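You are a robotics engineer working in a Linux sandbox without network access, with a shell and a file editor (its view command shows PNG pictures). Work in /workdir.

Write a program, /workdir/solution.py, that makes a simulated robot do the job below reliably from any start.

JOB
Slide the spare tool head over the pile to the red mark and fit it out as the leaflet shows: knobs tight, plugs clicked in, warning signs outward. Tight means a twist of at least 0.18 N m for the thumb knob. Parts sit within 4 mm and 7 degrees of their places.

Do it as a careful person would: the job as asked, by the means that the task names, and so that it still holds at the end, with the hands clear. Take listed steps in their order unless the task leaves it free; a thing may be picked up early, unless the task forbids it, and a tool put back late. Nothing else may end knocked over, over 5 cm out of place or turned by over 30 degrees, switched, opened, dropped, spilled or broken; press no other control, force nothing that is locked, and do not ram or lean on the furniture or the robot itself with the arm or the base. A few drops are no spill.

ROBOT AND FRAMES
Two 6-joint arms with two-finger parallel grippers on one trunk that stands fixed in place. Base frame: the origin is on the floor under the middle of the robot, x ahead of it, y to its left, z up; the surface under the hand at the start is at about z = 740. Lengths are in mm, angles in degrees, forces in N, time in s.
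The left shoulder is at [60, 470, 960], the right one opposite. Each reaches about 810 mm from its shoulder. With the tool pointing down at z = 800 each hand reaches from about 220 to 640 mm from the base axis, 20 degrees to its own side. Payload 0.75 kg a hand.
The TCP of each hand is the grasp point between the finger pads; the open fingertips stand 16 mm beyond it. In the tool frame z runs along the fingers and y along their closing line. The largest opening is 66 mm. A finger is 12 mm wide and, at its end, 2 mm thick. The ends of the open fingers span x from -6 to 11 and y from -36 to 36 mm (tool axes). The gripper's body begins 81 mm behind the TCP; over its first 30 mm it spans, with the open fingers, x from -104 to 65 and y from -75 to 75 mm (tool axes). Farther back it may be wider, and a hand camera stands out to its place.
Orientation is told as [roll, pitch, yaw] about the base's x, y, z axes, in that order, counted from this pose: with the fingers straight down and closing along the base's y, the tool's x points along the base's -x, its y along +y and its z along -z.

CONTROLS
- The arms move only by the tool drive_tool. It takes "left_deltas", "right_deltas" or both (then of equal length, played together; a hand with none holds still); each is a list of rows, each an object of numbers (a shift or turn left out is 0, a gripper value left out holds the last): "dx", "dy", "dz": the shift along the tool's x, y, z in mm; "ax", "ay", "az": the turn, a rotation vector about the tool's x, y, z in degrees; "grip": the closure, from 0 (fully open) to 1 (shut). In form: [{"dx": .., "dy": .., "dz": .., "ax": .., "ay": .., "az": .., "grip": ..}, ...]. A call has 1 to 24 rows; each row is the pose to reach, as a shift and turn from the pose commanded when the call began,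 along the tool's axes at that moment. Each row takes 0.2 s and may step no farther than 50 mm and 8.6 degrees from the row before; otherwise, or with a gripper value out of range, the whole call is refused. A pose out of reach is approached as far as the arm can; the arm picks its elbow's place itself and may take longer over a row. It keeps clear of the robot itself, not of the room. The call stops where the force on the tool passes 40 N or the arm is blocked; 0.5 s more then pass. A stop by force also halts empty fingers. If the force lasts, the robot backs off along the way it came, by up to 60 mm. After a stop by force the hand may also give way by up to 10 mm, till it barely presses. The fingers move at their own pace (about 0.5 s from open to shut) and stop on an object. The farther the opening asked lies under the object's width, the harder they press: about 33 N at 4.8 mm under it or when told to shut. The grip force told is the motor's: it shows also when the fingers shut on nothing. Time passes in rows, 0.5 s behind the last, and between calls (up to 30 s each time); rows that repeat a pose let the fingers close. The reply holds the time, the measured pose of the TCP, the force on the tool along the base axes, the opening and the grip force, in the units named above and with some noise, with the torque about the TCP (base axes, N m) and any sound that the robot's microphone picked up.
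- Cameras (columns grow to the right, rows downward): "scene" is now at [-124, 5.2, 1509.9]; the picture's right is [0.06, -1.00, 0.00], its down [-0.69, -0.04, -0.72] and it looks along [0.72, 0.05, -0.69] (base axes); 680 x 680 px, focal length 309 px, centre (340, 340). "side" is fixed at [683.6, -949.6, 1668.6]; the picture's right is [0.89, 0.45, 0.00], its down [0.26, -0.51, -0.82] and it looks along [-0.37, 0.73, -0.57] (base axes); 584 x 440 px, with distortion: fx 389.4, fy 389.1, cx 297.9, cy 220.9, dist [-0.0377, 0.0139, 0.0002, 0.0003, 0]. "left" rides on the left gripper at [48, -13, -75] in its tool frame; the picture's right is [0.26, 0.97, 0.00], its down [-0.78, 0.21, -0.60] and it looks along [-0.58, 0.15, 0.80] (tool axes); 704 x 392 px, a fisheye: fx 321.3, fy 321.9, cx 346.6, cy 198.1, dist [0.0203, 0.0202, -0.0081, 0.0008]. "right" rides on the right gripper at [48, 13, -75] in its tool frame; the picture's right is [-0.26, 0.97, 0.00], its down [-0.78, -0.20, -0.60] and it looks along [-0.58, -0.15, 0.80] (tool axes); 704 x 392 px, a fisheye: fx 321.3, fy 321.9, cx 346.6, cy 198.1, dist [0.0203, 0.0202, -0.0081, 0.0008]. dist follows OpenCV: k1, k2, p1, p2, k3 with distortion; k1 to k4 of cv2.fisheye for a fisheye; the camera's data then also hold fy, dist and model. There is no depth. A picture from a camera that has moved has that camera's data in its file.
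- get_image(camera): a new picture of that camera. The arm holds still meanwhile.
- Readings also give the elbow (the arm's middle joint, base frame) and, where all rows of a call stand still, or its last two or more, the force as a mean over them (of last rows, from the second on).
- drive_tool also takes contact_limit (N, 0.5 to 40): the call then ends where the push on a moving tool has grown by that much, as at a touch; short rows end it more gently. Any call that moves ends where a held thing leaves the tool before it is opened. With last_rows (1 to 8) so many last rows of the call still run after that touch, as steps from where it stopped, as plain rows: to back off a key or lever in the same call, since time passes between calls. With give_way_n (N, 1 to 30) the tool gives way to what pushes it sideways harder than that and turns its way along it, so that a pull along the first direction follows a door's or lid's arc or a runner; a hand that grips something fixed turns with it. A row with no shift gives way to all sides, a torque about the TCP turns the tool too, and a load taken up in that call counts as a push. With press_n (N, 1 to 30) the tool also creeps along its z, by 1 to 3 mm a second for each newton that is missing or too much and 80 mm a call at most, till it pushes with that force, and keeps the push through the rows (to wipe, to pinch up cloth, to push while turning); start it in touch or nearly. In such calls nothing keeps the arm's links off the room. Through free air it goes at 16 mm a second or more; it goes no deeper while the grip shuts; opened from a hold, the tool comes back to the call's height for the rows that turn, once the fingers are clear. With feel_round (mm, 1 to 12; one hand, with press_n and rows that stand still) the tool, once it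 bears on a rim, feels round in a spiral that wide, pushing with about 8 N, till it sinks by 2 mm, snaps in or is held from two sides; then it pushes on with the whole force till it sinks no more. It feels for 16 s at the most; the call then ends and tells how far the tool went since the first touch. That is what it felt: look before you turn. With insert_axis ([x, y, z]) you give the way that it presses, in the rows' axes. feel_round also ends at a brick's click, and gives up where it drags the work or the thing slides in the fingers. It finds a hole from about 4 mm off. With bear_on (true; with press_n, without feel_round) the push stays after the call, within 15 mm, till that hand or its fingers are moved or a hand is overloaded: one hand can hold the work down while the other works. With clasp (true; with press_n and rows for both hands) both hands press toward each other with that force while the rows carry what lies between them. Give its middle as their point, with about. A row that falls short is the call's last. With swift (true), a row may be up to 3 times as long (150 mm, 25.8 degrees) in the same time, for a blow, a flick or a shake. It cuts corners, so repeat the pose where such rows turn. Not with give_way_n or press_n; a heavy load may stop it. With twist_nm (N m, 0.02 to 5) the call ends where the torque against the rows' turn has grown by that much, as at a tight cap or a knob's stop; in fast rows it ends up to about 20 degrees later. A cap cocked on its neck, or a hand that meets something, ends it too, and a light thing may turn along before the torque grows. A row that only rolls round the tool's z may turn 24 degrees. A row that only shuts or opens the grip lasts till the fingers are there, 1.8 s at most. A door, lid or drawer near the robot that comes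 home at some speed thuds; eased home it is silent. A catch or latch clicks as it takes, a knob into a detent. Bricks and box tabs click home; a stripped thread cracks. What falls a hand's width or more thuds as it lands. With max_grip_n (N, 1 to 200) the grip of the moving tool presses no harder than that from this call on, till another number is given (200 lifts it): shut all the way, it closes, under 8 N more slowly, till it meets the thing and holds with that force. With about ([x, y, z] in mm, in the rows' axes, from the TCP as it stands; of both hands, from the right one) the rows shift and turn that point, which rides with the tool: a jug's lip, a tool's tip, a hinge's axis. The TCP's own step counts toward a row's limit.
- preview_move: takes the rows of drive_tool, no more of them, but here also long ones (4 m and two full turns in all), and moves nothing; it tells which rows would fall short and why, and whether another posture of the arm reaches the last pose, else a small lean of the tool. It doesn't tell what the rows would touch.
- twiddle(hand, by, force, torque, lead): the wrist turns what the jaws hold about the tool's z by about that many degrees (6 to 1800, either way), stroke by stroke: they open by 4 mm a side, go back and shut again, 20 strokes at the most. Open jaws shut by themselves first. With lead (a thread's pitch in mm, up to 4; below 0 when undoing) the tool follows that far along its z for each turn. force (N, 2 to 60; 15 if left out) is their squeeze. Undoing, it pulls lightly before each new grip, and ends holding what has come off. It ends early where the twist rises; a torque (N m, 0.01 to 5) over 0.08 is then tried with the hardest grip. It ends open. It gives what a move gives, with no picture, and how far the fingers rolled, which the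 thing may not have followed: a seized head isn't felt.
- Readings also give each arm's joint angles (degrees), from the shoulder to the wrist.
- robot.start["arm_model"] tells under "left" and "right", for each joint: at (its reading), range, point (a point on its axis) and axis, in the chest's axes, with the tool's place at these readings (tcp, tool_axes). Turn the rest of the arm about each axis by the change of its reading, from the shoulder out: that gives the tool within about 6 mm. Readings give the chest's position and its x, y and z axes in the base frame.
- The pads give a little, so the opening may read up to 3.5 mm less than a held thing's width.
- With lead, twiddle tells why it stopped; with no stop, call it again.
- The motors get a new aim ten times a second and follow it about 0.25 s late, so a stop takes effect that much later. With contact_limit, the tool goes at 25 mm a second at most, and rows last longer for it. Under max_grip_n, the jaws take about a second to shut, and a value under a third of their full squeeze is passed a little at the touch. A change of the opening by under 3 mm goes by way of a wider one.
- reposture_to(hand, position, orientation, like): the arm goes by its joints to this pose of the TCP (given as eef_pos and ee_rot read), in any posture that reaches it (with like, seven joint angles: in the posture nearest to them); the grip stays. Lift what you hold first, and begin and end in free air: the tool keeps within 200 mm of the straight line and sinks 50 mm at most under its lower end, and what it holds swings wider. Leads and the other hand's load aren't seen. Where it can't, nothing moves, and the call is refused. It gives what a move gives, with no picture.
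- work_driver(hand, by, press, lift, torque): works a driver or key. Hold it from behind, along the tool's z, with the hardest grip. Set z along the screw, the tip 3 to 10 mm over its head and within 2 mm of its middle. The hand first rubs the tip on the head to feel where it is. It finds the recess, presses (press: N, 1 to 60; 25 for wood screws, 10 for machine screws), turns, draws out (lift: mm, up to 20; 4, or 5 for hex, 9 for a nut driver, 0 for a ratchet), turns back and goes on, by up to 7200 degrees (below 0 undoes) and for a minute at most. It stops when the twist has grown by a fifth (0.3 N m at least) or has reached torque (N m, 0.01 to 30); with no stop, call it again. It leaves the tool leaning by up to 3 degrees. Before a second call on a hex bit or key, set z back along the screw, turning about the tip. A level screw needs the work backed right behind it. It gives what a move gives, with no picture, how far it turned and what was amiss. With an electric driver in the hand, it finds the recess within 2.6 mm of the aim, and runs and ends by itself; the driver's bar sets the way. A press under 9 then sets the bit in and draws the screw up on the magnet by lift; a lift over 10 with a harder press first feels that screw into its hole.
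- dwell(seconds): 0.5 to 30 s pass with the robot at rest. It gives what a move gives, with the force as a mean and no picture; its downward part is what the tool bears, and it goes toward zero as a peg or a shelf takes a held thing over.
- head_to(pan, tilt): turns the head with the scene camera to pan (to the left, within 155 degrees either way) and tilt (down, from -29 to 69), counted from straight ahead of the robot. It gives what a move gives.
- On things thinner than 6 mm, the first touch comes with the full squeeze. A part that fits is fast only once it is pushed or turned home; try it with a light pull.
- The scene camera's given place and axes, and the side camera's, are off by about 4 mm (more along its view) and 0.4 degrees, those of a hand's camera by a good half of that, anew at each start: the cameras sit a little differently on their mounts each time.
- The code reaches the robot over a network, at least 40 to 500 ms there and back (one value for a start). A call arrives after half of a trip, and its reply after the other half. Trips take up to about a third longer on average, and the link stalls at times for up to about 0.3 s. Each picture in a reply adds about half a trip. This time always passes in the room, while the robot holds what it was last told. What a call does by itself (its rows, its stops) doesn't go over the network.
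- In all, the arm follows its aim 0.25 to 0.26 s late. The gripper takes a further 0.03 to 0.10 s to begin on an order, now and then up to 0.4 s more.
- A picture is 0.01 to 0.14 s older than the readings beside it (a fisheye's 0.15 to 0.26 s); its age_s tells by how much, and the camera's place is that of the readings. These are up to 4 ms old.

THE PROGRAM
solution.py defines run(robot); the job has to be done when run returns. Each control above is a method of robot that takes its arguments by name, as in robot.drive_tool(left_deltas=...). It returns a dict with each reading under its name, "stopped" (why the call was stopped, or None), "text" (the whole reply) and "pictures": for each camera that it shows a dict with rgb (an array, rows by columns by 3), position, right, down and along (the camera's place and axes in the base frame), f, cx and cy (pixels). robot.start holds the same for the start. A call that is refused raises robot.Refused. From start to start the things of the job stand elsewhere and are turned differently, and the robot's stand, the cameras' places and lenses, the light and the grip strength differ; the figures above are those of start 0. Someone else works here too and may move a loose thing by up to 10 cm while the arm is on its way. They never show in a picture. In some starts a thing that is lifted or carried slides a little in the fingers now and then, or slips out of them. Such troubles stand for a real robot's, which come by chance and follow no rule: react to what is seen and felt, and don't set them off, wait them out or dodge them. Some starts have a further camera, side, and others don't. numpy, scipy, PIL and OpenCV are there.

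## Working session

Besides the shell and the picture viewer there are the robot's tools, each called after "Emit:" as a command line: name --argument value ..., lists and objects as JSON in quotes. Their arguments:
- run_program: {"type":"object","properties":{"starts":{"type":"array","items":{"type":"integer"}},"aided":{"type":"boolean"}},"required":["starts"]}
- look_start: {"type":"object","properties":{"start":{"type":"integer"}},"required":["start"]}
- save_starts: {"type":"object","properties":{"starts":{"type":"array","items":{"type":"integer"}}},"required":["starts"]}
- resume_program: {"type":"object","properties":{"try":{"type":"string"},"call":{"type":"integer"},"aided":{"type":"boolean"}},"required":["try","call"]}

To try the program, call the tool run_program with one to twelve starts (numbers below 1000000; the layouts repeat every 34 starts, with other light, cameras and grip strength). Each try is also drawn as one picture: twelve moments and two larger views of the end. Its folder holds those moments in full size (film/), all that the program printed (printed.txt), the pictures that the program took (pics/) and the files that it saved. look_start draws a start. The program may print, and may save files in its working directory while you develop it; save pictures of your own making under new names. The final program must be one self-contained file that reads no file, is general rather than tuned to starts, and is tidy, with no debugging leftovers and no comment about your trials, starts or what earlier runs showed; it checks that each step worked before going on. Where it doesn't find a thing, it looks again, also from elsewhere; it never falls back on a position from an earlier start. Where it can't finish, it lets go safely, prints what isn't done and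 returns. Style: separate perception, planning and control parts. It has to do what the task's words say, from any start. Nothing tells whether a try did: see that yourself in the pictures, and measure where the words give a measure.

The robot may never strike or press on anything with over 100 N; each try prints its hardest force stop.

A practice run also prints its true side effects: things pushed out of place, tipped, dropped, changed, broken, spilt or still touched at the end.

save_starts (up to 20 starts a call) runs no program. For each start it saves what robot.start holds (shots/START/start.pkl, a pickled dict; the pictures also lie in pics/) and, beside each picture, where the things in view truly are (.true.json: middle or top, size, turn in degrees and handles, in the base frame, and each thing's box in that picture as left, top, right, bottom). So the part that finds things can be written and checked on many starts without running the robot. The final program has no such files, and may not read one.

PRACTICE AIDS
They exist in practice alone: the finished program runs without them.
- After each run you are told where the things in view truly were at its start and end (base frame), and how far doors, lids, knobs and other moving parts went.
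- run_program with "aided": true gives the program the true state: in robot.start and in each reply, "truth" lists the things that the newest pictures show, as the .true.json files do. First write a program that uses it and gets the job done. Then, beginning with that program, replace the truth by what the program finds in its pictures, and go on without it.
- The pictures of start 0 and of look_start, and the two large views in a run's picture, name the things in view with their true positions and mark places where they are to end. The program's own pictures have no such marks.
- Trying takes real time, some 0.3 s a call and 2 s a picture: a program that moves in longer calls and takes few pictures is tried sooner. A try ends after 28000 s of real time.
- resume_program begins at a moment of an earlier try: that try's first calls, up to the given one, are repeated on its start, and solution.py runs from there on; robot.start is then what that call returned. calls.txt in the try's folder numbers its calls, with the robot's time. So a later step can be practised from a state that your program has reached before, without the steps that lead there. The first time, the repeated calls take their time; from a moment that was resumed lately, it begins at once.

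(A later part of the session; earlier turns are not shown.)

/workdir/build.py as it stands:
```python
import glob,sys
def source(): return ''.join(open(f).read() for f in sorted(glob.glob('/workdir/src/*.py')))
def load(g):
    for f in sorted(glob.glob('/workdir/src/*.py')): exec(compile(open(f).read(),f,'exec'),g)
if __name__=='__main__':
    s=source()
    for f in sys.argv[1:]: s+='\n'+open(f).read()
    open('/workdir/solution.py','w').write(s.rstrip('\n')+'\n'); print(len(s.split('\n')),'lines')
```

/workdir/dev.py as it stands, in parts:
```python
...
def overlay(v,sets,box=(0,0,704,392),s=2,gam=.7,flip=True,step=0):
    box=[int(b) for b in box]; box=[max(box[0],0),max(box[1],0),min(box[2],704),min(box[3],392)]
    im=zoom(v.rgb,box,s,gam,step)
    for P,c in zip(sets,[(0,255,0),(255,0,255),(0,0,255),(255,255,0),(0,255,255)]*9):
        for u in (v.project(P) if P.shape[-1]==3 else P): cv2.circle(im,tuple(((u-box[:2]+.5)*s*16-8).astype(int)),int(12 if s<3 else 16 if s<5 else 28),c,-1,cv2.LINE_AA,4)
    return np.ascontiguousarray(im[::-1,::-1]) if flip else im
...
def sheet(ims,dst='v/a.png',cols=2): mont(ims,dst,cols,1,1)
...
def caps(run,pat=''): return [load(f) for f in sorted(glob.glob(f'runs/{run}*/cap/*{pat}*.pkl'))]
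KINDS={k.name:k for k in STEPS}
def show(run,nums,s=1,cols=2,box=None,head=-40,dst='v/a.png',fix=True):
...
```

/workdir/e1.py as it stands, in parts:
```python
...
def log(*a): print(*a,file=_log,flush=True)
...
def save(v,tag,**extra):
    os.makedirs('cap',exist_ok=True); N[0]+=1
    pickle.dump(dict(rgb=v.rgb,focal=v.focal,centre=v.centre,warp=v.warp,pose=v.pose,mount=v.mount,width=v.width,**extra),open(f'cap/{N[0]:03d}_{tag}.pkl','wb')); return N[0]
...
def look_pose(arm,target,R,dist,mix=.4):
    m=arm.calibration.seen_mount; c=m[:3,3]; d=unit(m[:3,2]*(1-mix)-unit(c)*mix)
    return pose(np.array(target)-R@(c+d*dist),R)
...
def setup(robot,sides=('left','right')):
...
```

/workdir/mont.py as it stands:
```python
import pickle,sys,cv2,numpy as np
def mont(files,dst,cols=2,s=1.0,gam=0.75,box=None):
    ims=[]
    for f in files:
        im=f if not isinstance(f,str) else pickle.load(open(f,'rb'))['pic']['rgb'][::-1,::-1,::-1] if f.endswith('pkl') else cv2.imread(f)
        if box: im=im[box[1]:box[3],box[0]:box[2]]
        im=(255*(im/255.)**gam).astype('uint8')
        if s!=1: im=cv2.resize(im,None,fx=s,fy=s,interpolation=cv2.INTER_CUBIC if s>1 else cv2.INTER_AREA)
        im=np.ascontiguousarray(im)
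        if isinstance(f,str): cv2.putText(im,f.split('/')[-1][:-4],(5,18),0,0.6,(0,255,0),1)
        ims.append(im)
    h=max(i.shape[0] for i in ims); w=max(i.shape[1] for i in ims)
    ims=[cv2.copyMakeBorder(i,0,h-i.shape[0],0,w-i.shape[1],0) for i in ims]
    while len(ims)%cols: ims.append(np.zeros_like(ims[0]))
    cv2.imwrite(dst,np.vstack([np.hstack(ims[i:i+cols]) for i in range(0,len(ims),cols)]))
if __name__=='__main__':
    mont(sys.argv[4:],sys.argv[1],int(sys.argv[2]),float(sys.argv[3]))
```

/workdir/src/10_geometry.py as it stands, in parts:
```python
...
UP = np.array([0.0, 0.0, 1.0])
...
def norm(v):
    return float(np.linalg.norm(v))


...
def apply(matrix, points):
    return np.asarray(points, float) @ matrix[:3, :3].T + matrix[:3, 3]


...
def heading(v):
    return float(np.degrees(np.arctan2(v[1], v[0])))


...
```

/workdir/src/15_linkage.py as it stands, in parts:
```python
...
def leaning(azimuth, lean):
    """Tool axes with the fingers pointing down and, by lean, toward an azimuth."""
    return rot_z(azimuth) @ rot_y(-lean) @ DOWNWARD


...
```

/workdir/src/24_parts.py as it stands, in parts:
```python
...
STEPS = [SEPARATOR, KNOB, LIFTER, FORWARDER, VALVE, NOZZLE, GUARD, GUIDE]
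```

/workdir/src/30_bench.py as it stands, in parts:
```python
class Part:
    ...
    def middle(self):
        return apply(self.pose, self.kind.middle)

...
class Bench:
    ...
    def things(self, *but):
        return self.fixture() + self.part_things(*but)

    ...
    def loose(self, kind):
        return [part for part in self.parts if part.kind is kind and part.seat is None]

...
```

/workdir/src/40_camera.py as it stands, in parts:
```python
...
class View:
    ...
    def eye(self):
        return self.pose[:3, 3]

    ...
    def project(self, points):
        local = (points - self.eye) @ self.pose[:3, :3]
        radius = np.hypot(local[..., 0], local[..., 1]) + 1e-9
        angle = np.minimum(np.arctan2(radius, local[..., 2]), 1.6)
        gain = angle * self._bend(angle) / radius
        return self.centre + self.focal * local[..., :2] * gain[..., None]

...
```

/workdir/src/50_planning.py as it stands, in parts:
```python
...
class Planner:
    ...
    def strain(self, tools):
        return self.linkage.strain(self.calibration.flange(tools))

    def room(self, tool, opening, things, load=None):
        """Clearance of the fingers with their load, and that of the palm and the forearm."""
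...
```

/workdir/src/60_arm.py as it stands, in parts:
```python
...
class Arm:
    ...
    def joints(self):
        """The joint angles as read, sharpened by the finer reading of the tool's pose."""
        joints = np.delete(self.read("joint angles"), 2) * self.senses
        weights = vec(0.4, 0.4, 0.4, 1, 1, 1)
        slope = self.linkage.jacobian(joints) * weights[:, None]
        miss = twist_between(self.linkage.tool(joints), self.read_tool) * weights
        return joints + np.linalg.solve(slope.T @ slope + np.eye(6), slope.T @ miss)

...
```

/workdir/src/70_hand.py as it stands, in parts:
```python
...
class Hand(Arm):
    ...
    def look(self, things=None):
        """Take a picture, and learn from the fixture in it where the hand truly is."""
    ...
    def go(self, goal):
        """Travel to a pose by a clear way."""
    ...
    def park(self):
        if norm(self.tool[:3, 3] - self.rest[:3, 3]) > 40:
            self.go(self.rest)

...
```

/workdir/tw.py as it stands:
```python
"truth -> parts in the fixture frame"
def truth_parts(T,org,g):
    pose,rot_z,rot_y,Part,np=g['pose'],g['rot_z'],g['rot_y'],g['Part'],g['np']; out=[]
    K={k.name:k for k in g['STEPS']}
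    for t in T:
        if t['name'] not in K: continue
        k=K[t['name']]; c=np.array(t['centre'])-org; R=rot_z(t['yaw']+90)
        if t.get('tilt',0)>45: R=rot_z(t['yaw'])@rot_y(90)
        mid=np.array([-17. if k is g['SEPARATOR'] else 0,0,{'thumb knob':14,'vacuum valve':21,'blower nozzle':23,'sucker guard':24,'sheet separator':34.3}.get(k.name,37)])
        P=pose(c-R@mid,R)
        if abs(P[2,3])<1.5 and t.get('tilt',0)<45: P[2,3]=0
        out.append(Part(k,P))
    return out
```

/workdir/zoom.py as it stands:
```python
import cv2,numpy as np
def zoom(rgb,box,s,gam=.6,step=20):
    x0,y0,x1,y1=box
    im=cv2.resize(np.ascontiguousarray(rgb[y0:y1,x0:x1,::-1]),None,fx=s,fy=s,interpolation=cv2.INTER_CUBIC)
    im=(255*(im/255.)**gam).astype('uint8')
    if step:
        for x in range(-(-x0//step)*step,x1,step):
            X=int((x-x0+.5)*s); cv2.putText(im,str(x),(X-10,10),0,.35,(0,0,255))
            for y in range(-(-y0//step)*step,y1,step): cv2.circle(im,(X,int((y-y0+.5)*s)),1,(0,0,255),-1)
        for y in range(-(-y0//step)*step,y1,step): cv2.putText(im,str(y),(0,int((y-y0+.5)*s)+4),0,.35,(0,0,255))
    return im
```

View /workdir/v/a.png

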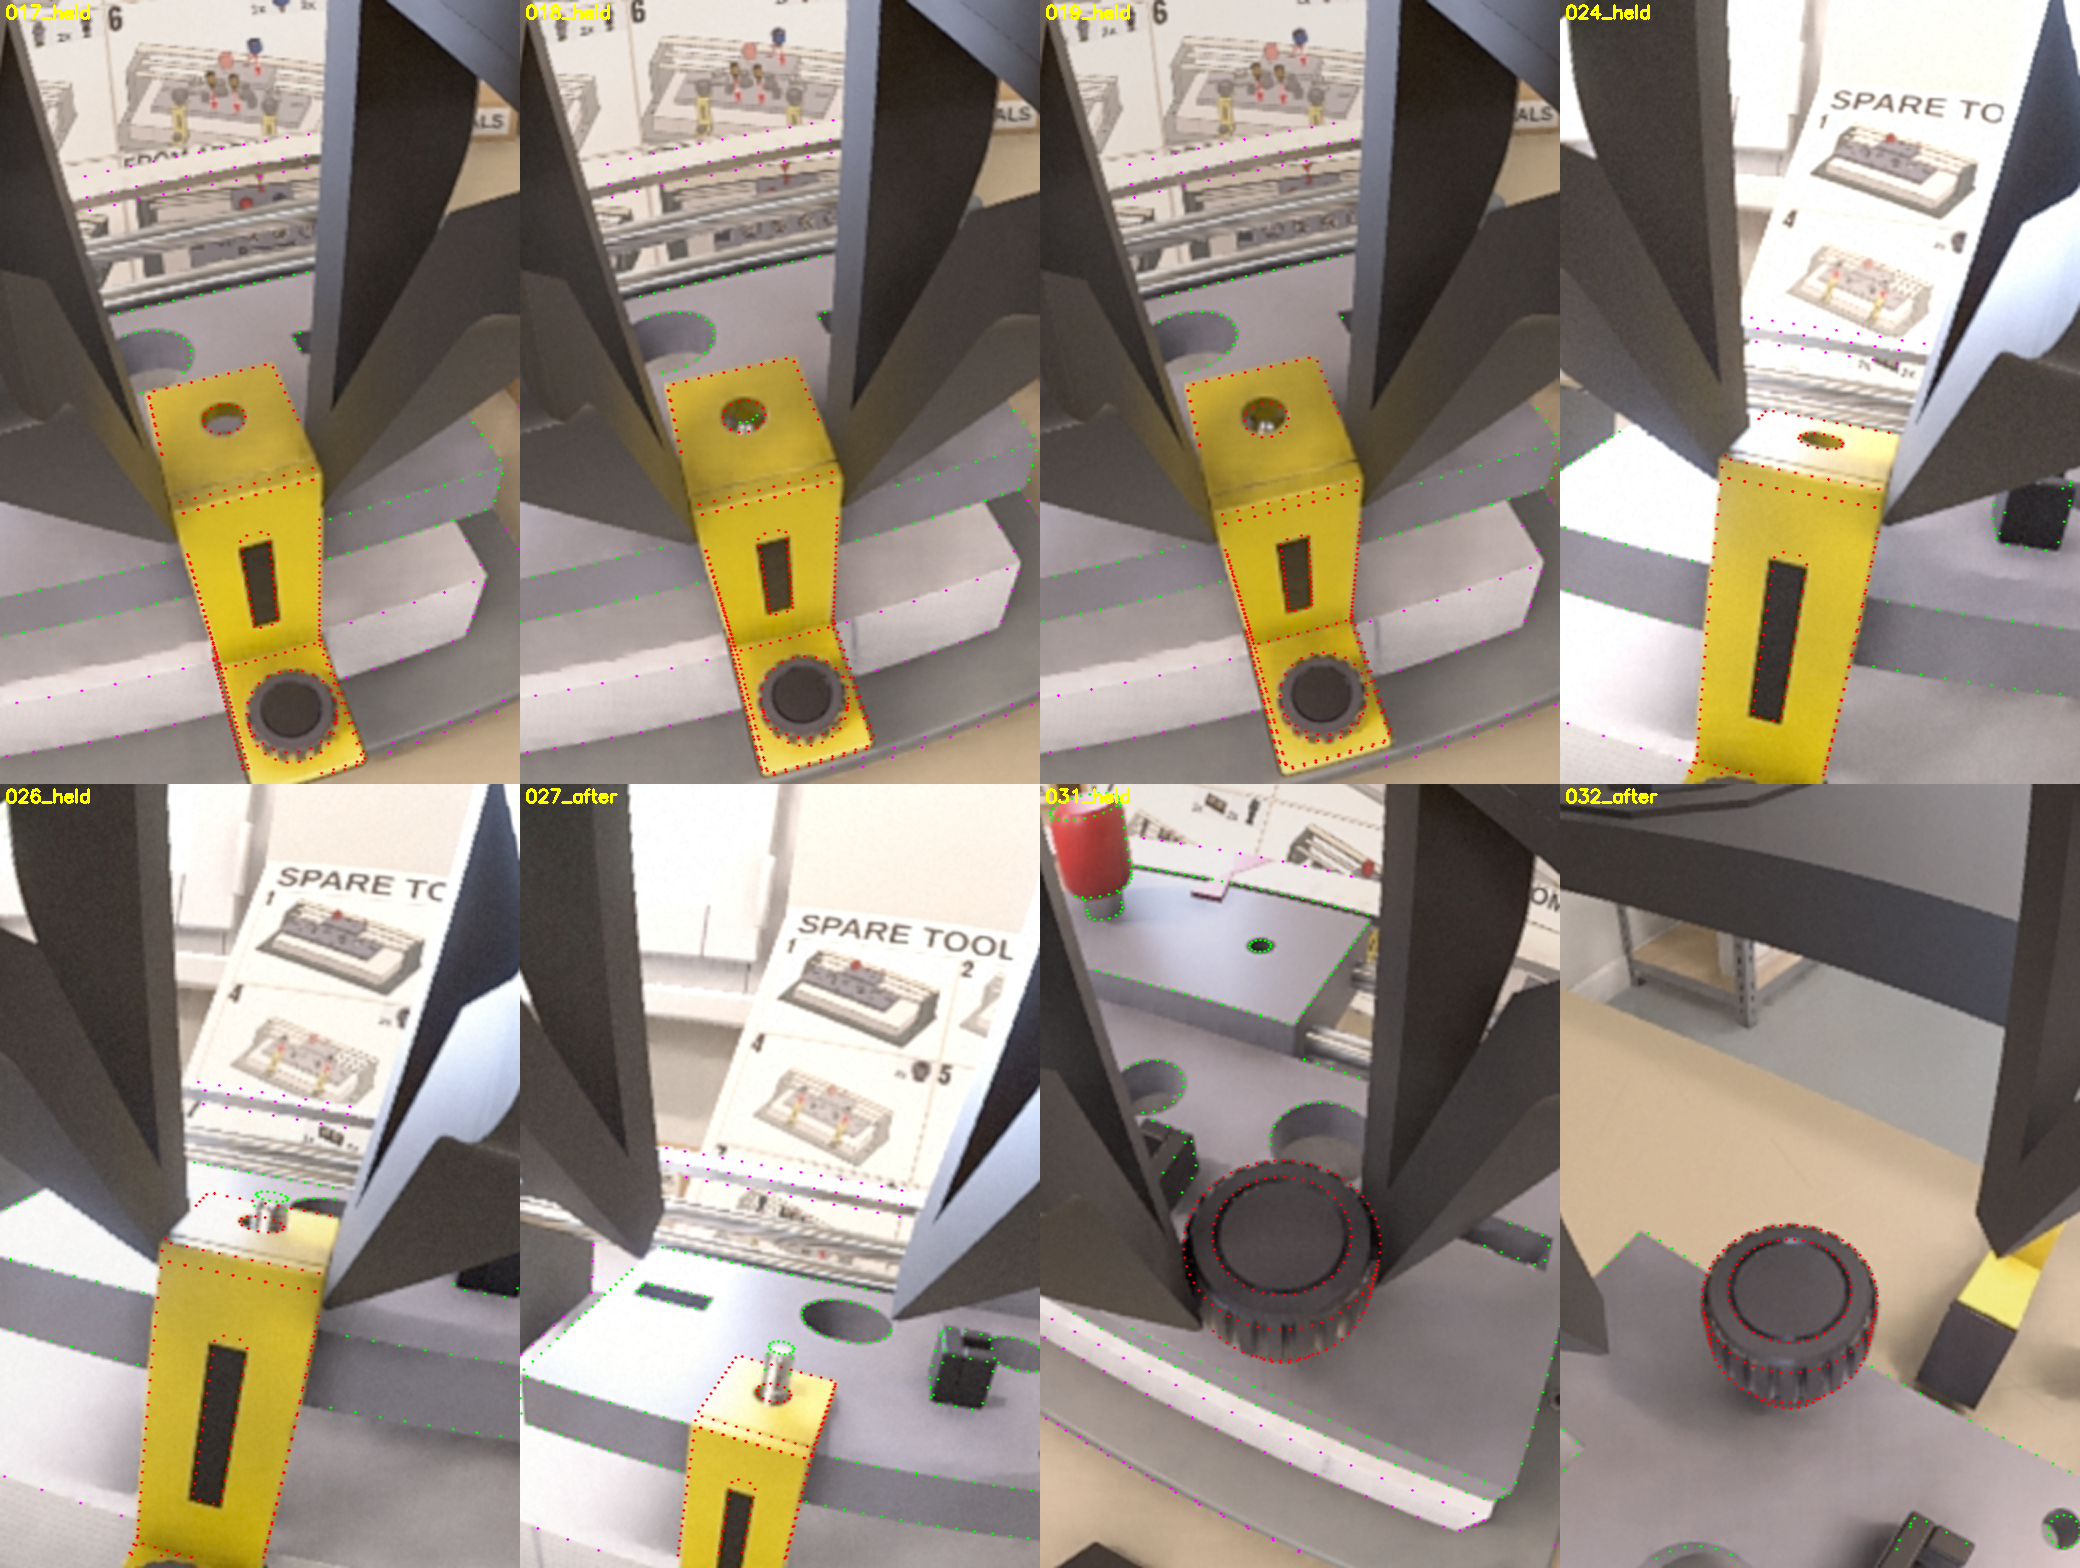

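```bash
cd /workdir
cat > e3.py <<'E'
def run(robot):
    B,H,org=setup(robot); last=None
    for k in STEPS:
        best=None
        for part in B.loose(k):
            for a in H.values():
                C=a.calibration; poses=[]; top=part.middle+UP*k.height*.1
                for daz,lean in ((-80,5),(-50,35),(-20,10),(0,50),(20,25),(50,0),(80,35),(130,10),(-130,10),(0,-5)):
                    R=leaning(heading(top-C.shoulder)+daz,lean)
                    for dist in(115,125,140):
                        T=look_pose(a,top,R,dist+k.height*.3,.75)
                        if np.isfinite(a.planner.strain(T)) and min(a.planner.room(T,66,B.things()))>9: poses.append(T); break
                sc=len(poses)-norm(part.middle[:2])/200
                if best is None or sc>best[0]: best=(sc,part,a,poses)
        sc,part,a,poses=best; log(k.name,a.side,len(poses))
        if last and last is not a: last.park()
        last=a
        for T in sorted(poses,key=lambda T:a.calibration.joints(T)[5]):
            a.go(T); a.drift=np.eye(4); v=a.look(); save(v,'close',kind=k.name,where=part.pose,things=[(t[1]) for t in B.things(part)],side=a.side,joints=v.joints)
    last.park()
E
python build.py e1.py e3.py
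```

```text
1590 lines
```

Emit:
run_program --starts '[9,13,3]' --aided true

```text
start 9: the program ran to its end; ended at 346 s after 160 calls; force stops 0; side effects: none; picture: runs/019_start9/film.png
truly, at the start (base frame, mm): lifting sucker middle [349.0, 322.0, 777.0], turned 156.0 degrees; forwarding sucker middle [351.0, 36.0, 777.0], turned -10.0 degrees; sheet separator middle [377.0, -347.0, 774.0], turned 110.0 degrees; rear guide middle [495.0, -290.0, 777.0], turned -90.0 degrees; lifting sucker middle [459.0, 225.0, 777.0], turned -121.0 degrees; forwarding sucker middle [468.0, 472.0, 777.0], turned -27.0 degrees; sheet separator middle [641.0, -362.0, 774.0], turned -11.0 degrees; rear guide middle [495.0, -380.0, 777.0], turned -90.0 degrees; sucker guard middle [565.0, -335.0, 764.0], turned -90.0 degrees; blower nozzle middle [353.0, 117.0, 763.0], turned -175.0 degrees; thumb knob middle [340.0, -139.0, 754.0], turned 97.0 degrees; blower nozzle middle [552.0, 235.0, 763.0], turned -48.0 degrees; thumb knob middle [327.0, -402.0, 754.0], turned -8.0 degrees; vacuum valve middle [294.0, 272.0, 761.0], turned 112.0 degrees; spare tool head middle [489.0, 21.0, 836.0], slid to 0.0 (shut 0.0, open 40.0)
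truly, at the end (base frame, mm): lifting sucker middle [349.0, 322.0, 777.0], turned 156.0 degrees; forwarding sucker middle [351.0, 36.0, 777.0], turned -10.0 degrees; sheet separator middle [377.0, -347.0, 774.0], turned 110.0 degrees; rear guide middle [495.0, -290.0, 777.0], turned -90.0 degrees; lifting sucker middle [459.0, 225.0, 777.0], turned -121.0 degrees; forwarding sucker middle [468.0, 472.0, 777.0], turned -27.0 degrees; sheet separator middle [641.0, -362.0, 774.0], turned -11.0 degrees; rear guide middle [495.0, -380.0, 777.0], turned -90.0 degrees; sucker guard middle [565.0, -335.0, 764.0], turned -90.0 degrees; blower nozzle middle [353.0, 117.0, 763.0], turned -175.0 degrees; thumb knob middle [340.0, -139.0, 754.0], turned 97.0 degrees; thumb knob middle [327.0, -402.0, 754.0], turned -8.0 degrees; vacuum valve middle [294.0, 272.0, 761.0], turned 112.0 degrees
truly, parts that move: spare tool head slides from 0 (shut) to 40 (open) mm: 0 at the start, 0 to 0 on the way, 0 at the end

start 13: the program ran to its end; ended at 267 s after 144 calls; force stops 0; side effects: none; picture: runs/019_start13/film.png
truly, at the start (base frame, mm): lifting sucker middle [293.0, 377.0, 777.0], turned -53.0 degrees; forwarding sucker middle [395.0, 427.0, 777.0], turned 111.0 degrees; sheet separator middle [339.0, -30.0, 774.0], turned -162.0 degrees; rear guide middle [495.0, -340.0, 777.0], turned -90.0 degrees; lifting sucker middle [555.0, 176.0, 777.0], turned -51.0 degrees; forwarding sucker middle [351.0, 156.0, 777.0], turned 172.0 degrees; sheet separator middle [355.0, -292.0, 774.0], turned -175.0 degrees; rear guide middle [495.0, -430.0, 777.0], turned -90.0 degrees; sucker guard middle [565.0, -385.0, 764.0], turned -90.0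 degrees; blower nozzle middle [331.0, 61.0, 763.0], turned 52.0 degrees; thumb knob middle [326.0, -423.0, 754.0], turned 65.0 degrees; blower nozzle middle [352.0, 102.0, 763.0], turned 162.0 degrees; thumb knob middle [341.0, -549.0, 754.0], turned 169.0 degrees; vacuum valve middle [608.0, 186.0, 761.0], turned -127.0 degrees; spare tool head middle [489.0, -29.0, 836.0], slid to 0.0 (shut 0.0, open 40.0)
truly, at the end (base frame, mm): lifting sucker middle [293.0, 377.0, 777.0], turned -53.0 degrees; forwarding sucker middle [395.0, 427.0, 777.0], turned 111.0 degrees; sheet separator middle [339.0, -30.0, 774.0], turned -162.0 degrees; rear guide middle [495.0, -340.0, 777.0], turned -90.0 degrees; lifting sucker middle [555.0, 176.0, 777.0], turned -51.0 degrees; forwarding sucker middle [351.0, 156.0, 777.0], turned 172.0 degrees; sheet separator middle [355.0, -292.0, 774.0], turned -175.0 degrees; rear guide middle [495.0, -430.0, 777.0], turned -90.0 degrees; sucker guard middle [565.0, -385.0, 764.0], turned -90.0 degrees; blower nozzle middle [331.0, 61.0, 763.0], turned 52.0 degrees; thumb knob middle [326.0, -423.0, 754.0], turned 65.0 degrees; blower nozzle middle [352.0, 102.0, 763.0], turned 162.0 degrees; thumb knob middle [341.0, -549.0, 754.0], turned 169.0 degrees; vacuum valve middle [608.0, 186.0, 761.0], turned -127.0 degrees
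truly, parts that move: spare tool head slides from 0 (shut) to 40 (open) mm: 0 at the start, 0 to 0 on the way, 0 at the end

start 3: the program ran to its end; ended at 340 s after 148 calls; force stops 0; side effects: none; picture: runs/019_start3/film.png
truly, at the start (base frame, mm): lifting sucker middle [617.0, 461.0, 777.0], turned 50.0 degrees; forwarding sucker middle [361.0, 309.0, 777.0], turned -110.0 degrees; sheet separator middle [550.0, -385.0, 774.0], turned 166.0 degrees; rear guide middle [495.0, -190.0, 777.0], turned -90.0 degrees; lifting sucker middle [349.0, 248.0, 777.0], turned 58.0 degrees; forwarding sucker middle [300.0, 419.0, 777.0], turned 42.0 degrees; sheet separator middle [615.0, -229.0, 774.0], turned 45.0 degrees; rear guide middle [495.0, -280.0, 777.0], turned -90.0 degrees; sucker guard middle [565.0, -235.0, 764.0], turned -90.0 degrees; blower nozzle middle [718.0, 262.0, 763.0], turned 41.0 degrees; thumb knob middle [375.0, -34.0, 754.0], turned -107.0 degrees; blower nozzle middle [662.0, 303.0, 763.0], turned -125.0 degrees; thumb knob middle [336.0, -92.0, 754.0], turned -98.0 degrees; vacuum valve middle [289.0, 121.0, 761.0], turned -164.0 degrees; spare tool head middle [489.0, 121.0, 836.0], slid to 0.0 (shut 0.0, open 40.0); leaflet middle [768.0, 8.0, 873.0], turned -92.0 degrees
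truly, at the end (base frame, mm): lifting sucker middle [617.0, 461.0, 777.0], turned 50.0 degrees; forwarding sucker middle [361.0, 309.0, 777.0], turned -110.0 degrees; sheet separator middle [550.0, -385.0, 774.0], turned 166.0 degrees; rear guide middle [495.0, -190.0, 777.0], turned -90.0 degrees; lifting sucker middle [349.0, 248.0, 777.0], turned 58.0 degrees; forwarding sucker middle [300.0, 419.0, 777.0], turned 42.0 degrees; sheet separator middle [615.0, -229.0, 774.0], turned 45.0 degrees; rear guide middle [495.0, -280.0, 777.0], turned -90.0 degrees; sucker guard middle [565.0, -235.0, 764.0], turned -90.0 degrees; blower nozzle middle [718.0, 262.0, 763.0], turned 41.0 degrees; thumb knob middle [375.0, -34.0, 754.0], turned -107.0 degrees; blower nozzle middle [662.0, 303.0, 763.0], turned -125.0 degrees; thumb knob middle [336.0, -92.0, 754.0], turned -98.0 degrees; vacuum valve middle [289.0, 121.0, 761.0], turned -164.0 degrees
truly, parts that move: spare tool head slides from 0 (shut) to 40 (open) mm: 0 at the start, 0 to 0 on the way, 0 at the end
```

```bash
cd /workdir && cat runs/019*/log.txt | cut -c1-200
```

```text
left [0.72, 0.68, 0.68, 0.64, 0.7, 0.71] [-0.03 -0.11  0.37  2.07  0.57 -1.87] [ 0.39 -0.75 -1.17 -0.13 -0.01 -0.51] [0.04 0.1  0.08 0.03 0.02 0.03]
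right [0.71, 0.74, 0.7, 0.69, 0.66, 0.7] [ 0.02  0.38 -0.07 -1.16  0.84 -2.52] [-0.56  0.64  0.02  0.1  -0.09  0.41] [0.05 0.11 0.1  0.03 0.02 0.04]
sheet separator right 8
thumb knob right 8
lifting sucker left 6
forwarding sucker left 9
vacuum valve left 1
blower nozzle left 7
sucker guard right 5
rear guide right 9
left [0.72, 0.67, 0.66, 0.65, 0.69, 0.68] [-0.09  0.04  0.25  5.95 -0.08 -0.14] [ 0.04 -0.18 -0.77 -0.11  0.02 -0.51] [0.06 0.06 0.11 0.03 0.02 0.03]
right [0.66, 0.74, 0.62, 0.64, 0.67, 0.67] [ 0.03 -0.06 -0.51 -1.4   2.17  4.21] [-1.62  0.   -0.31  0.09 -0.04  0.12] [0.04 0.05 0.09 0.03 0.03 0.03]
sheet separator right 9
thumb knob right 8
lifting sucker left 8
forwarding sucker left 7
vacuum valve left 6
blower nozzle left 1
sucker guard right 7
rear guide right 9
left [0.75, 0.68, 0.69, 0.7, 0.69, 0.69] [-0.07  0.17 -0.02  3.91 -1.71 -1.78] [-1.65  0.31 -0.73 -0.17 -0.04 -0.1 ] [0.01 0.04 0.08 0.02 0.02 0.01]
right [0.76, 0.77, 0.68, 0.69, 0.64, 0.75] [ 0.05  0.42  0.39 -2.58  0.23 -4.5 ] [ 0.2  -0.77 -0.    0.16 -0.04  0.07] [0.04 0.04 0.07 0.01 0.03 0.02]
sheet separator right 9
thumb knob right 6
lifting sucker left 9
forwarding sucker left 9
vacuum valve left 7
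blower nozzle left 6
sucker guard right 6
rear guide right 9
```

```bash
cd /workdir && cat > t4.py <<'E'
from dev import *
V=caps('019','close'); ims=[]
def crop(v,sets=(),S=330):
    k=KINDS[v.d['kind']]; u=v.project(apply(v.d['where'],k.skin)); c=(u.min(0)+u.max(0))/2; h=max(np.ptp(u,axis=0).max()/2+8,40)
    im=overlay(v,list(sets),(c[0]-h,c[1]-h,c[0]+h,c[1]+h),s=4); return cv2.resize(im,(S,S),interpolation=cv2.INTER_AREA)
if __name__=='__main__':
  for k in STEPS:
    W=[v for v in V if v.d['kind']==k.name]
    ims+=[crop(W[i]) for i in np.linspace(1,len(W)-2,6).astype(int)]
  sheet(ims[:24],'v/a.png',6); sheet(ims[24:],'v/b.png',6)
E
python t4.py
```

```text
(no output)
```

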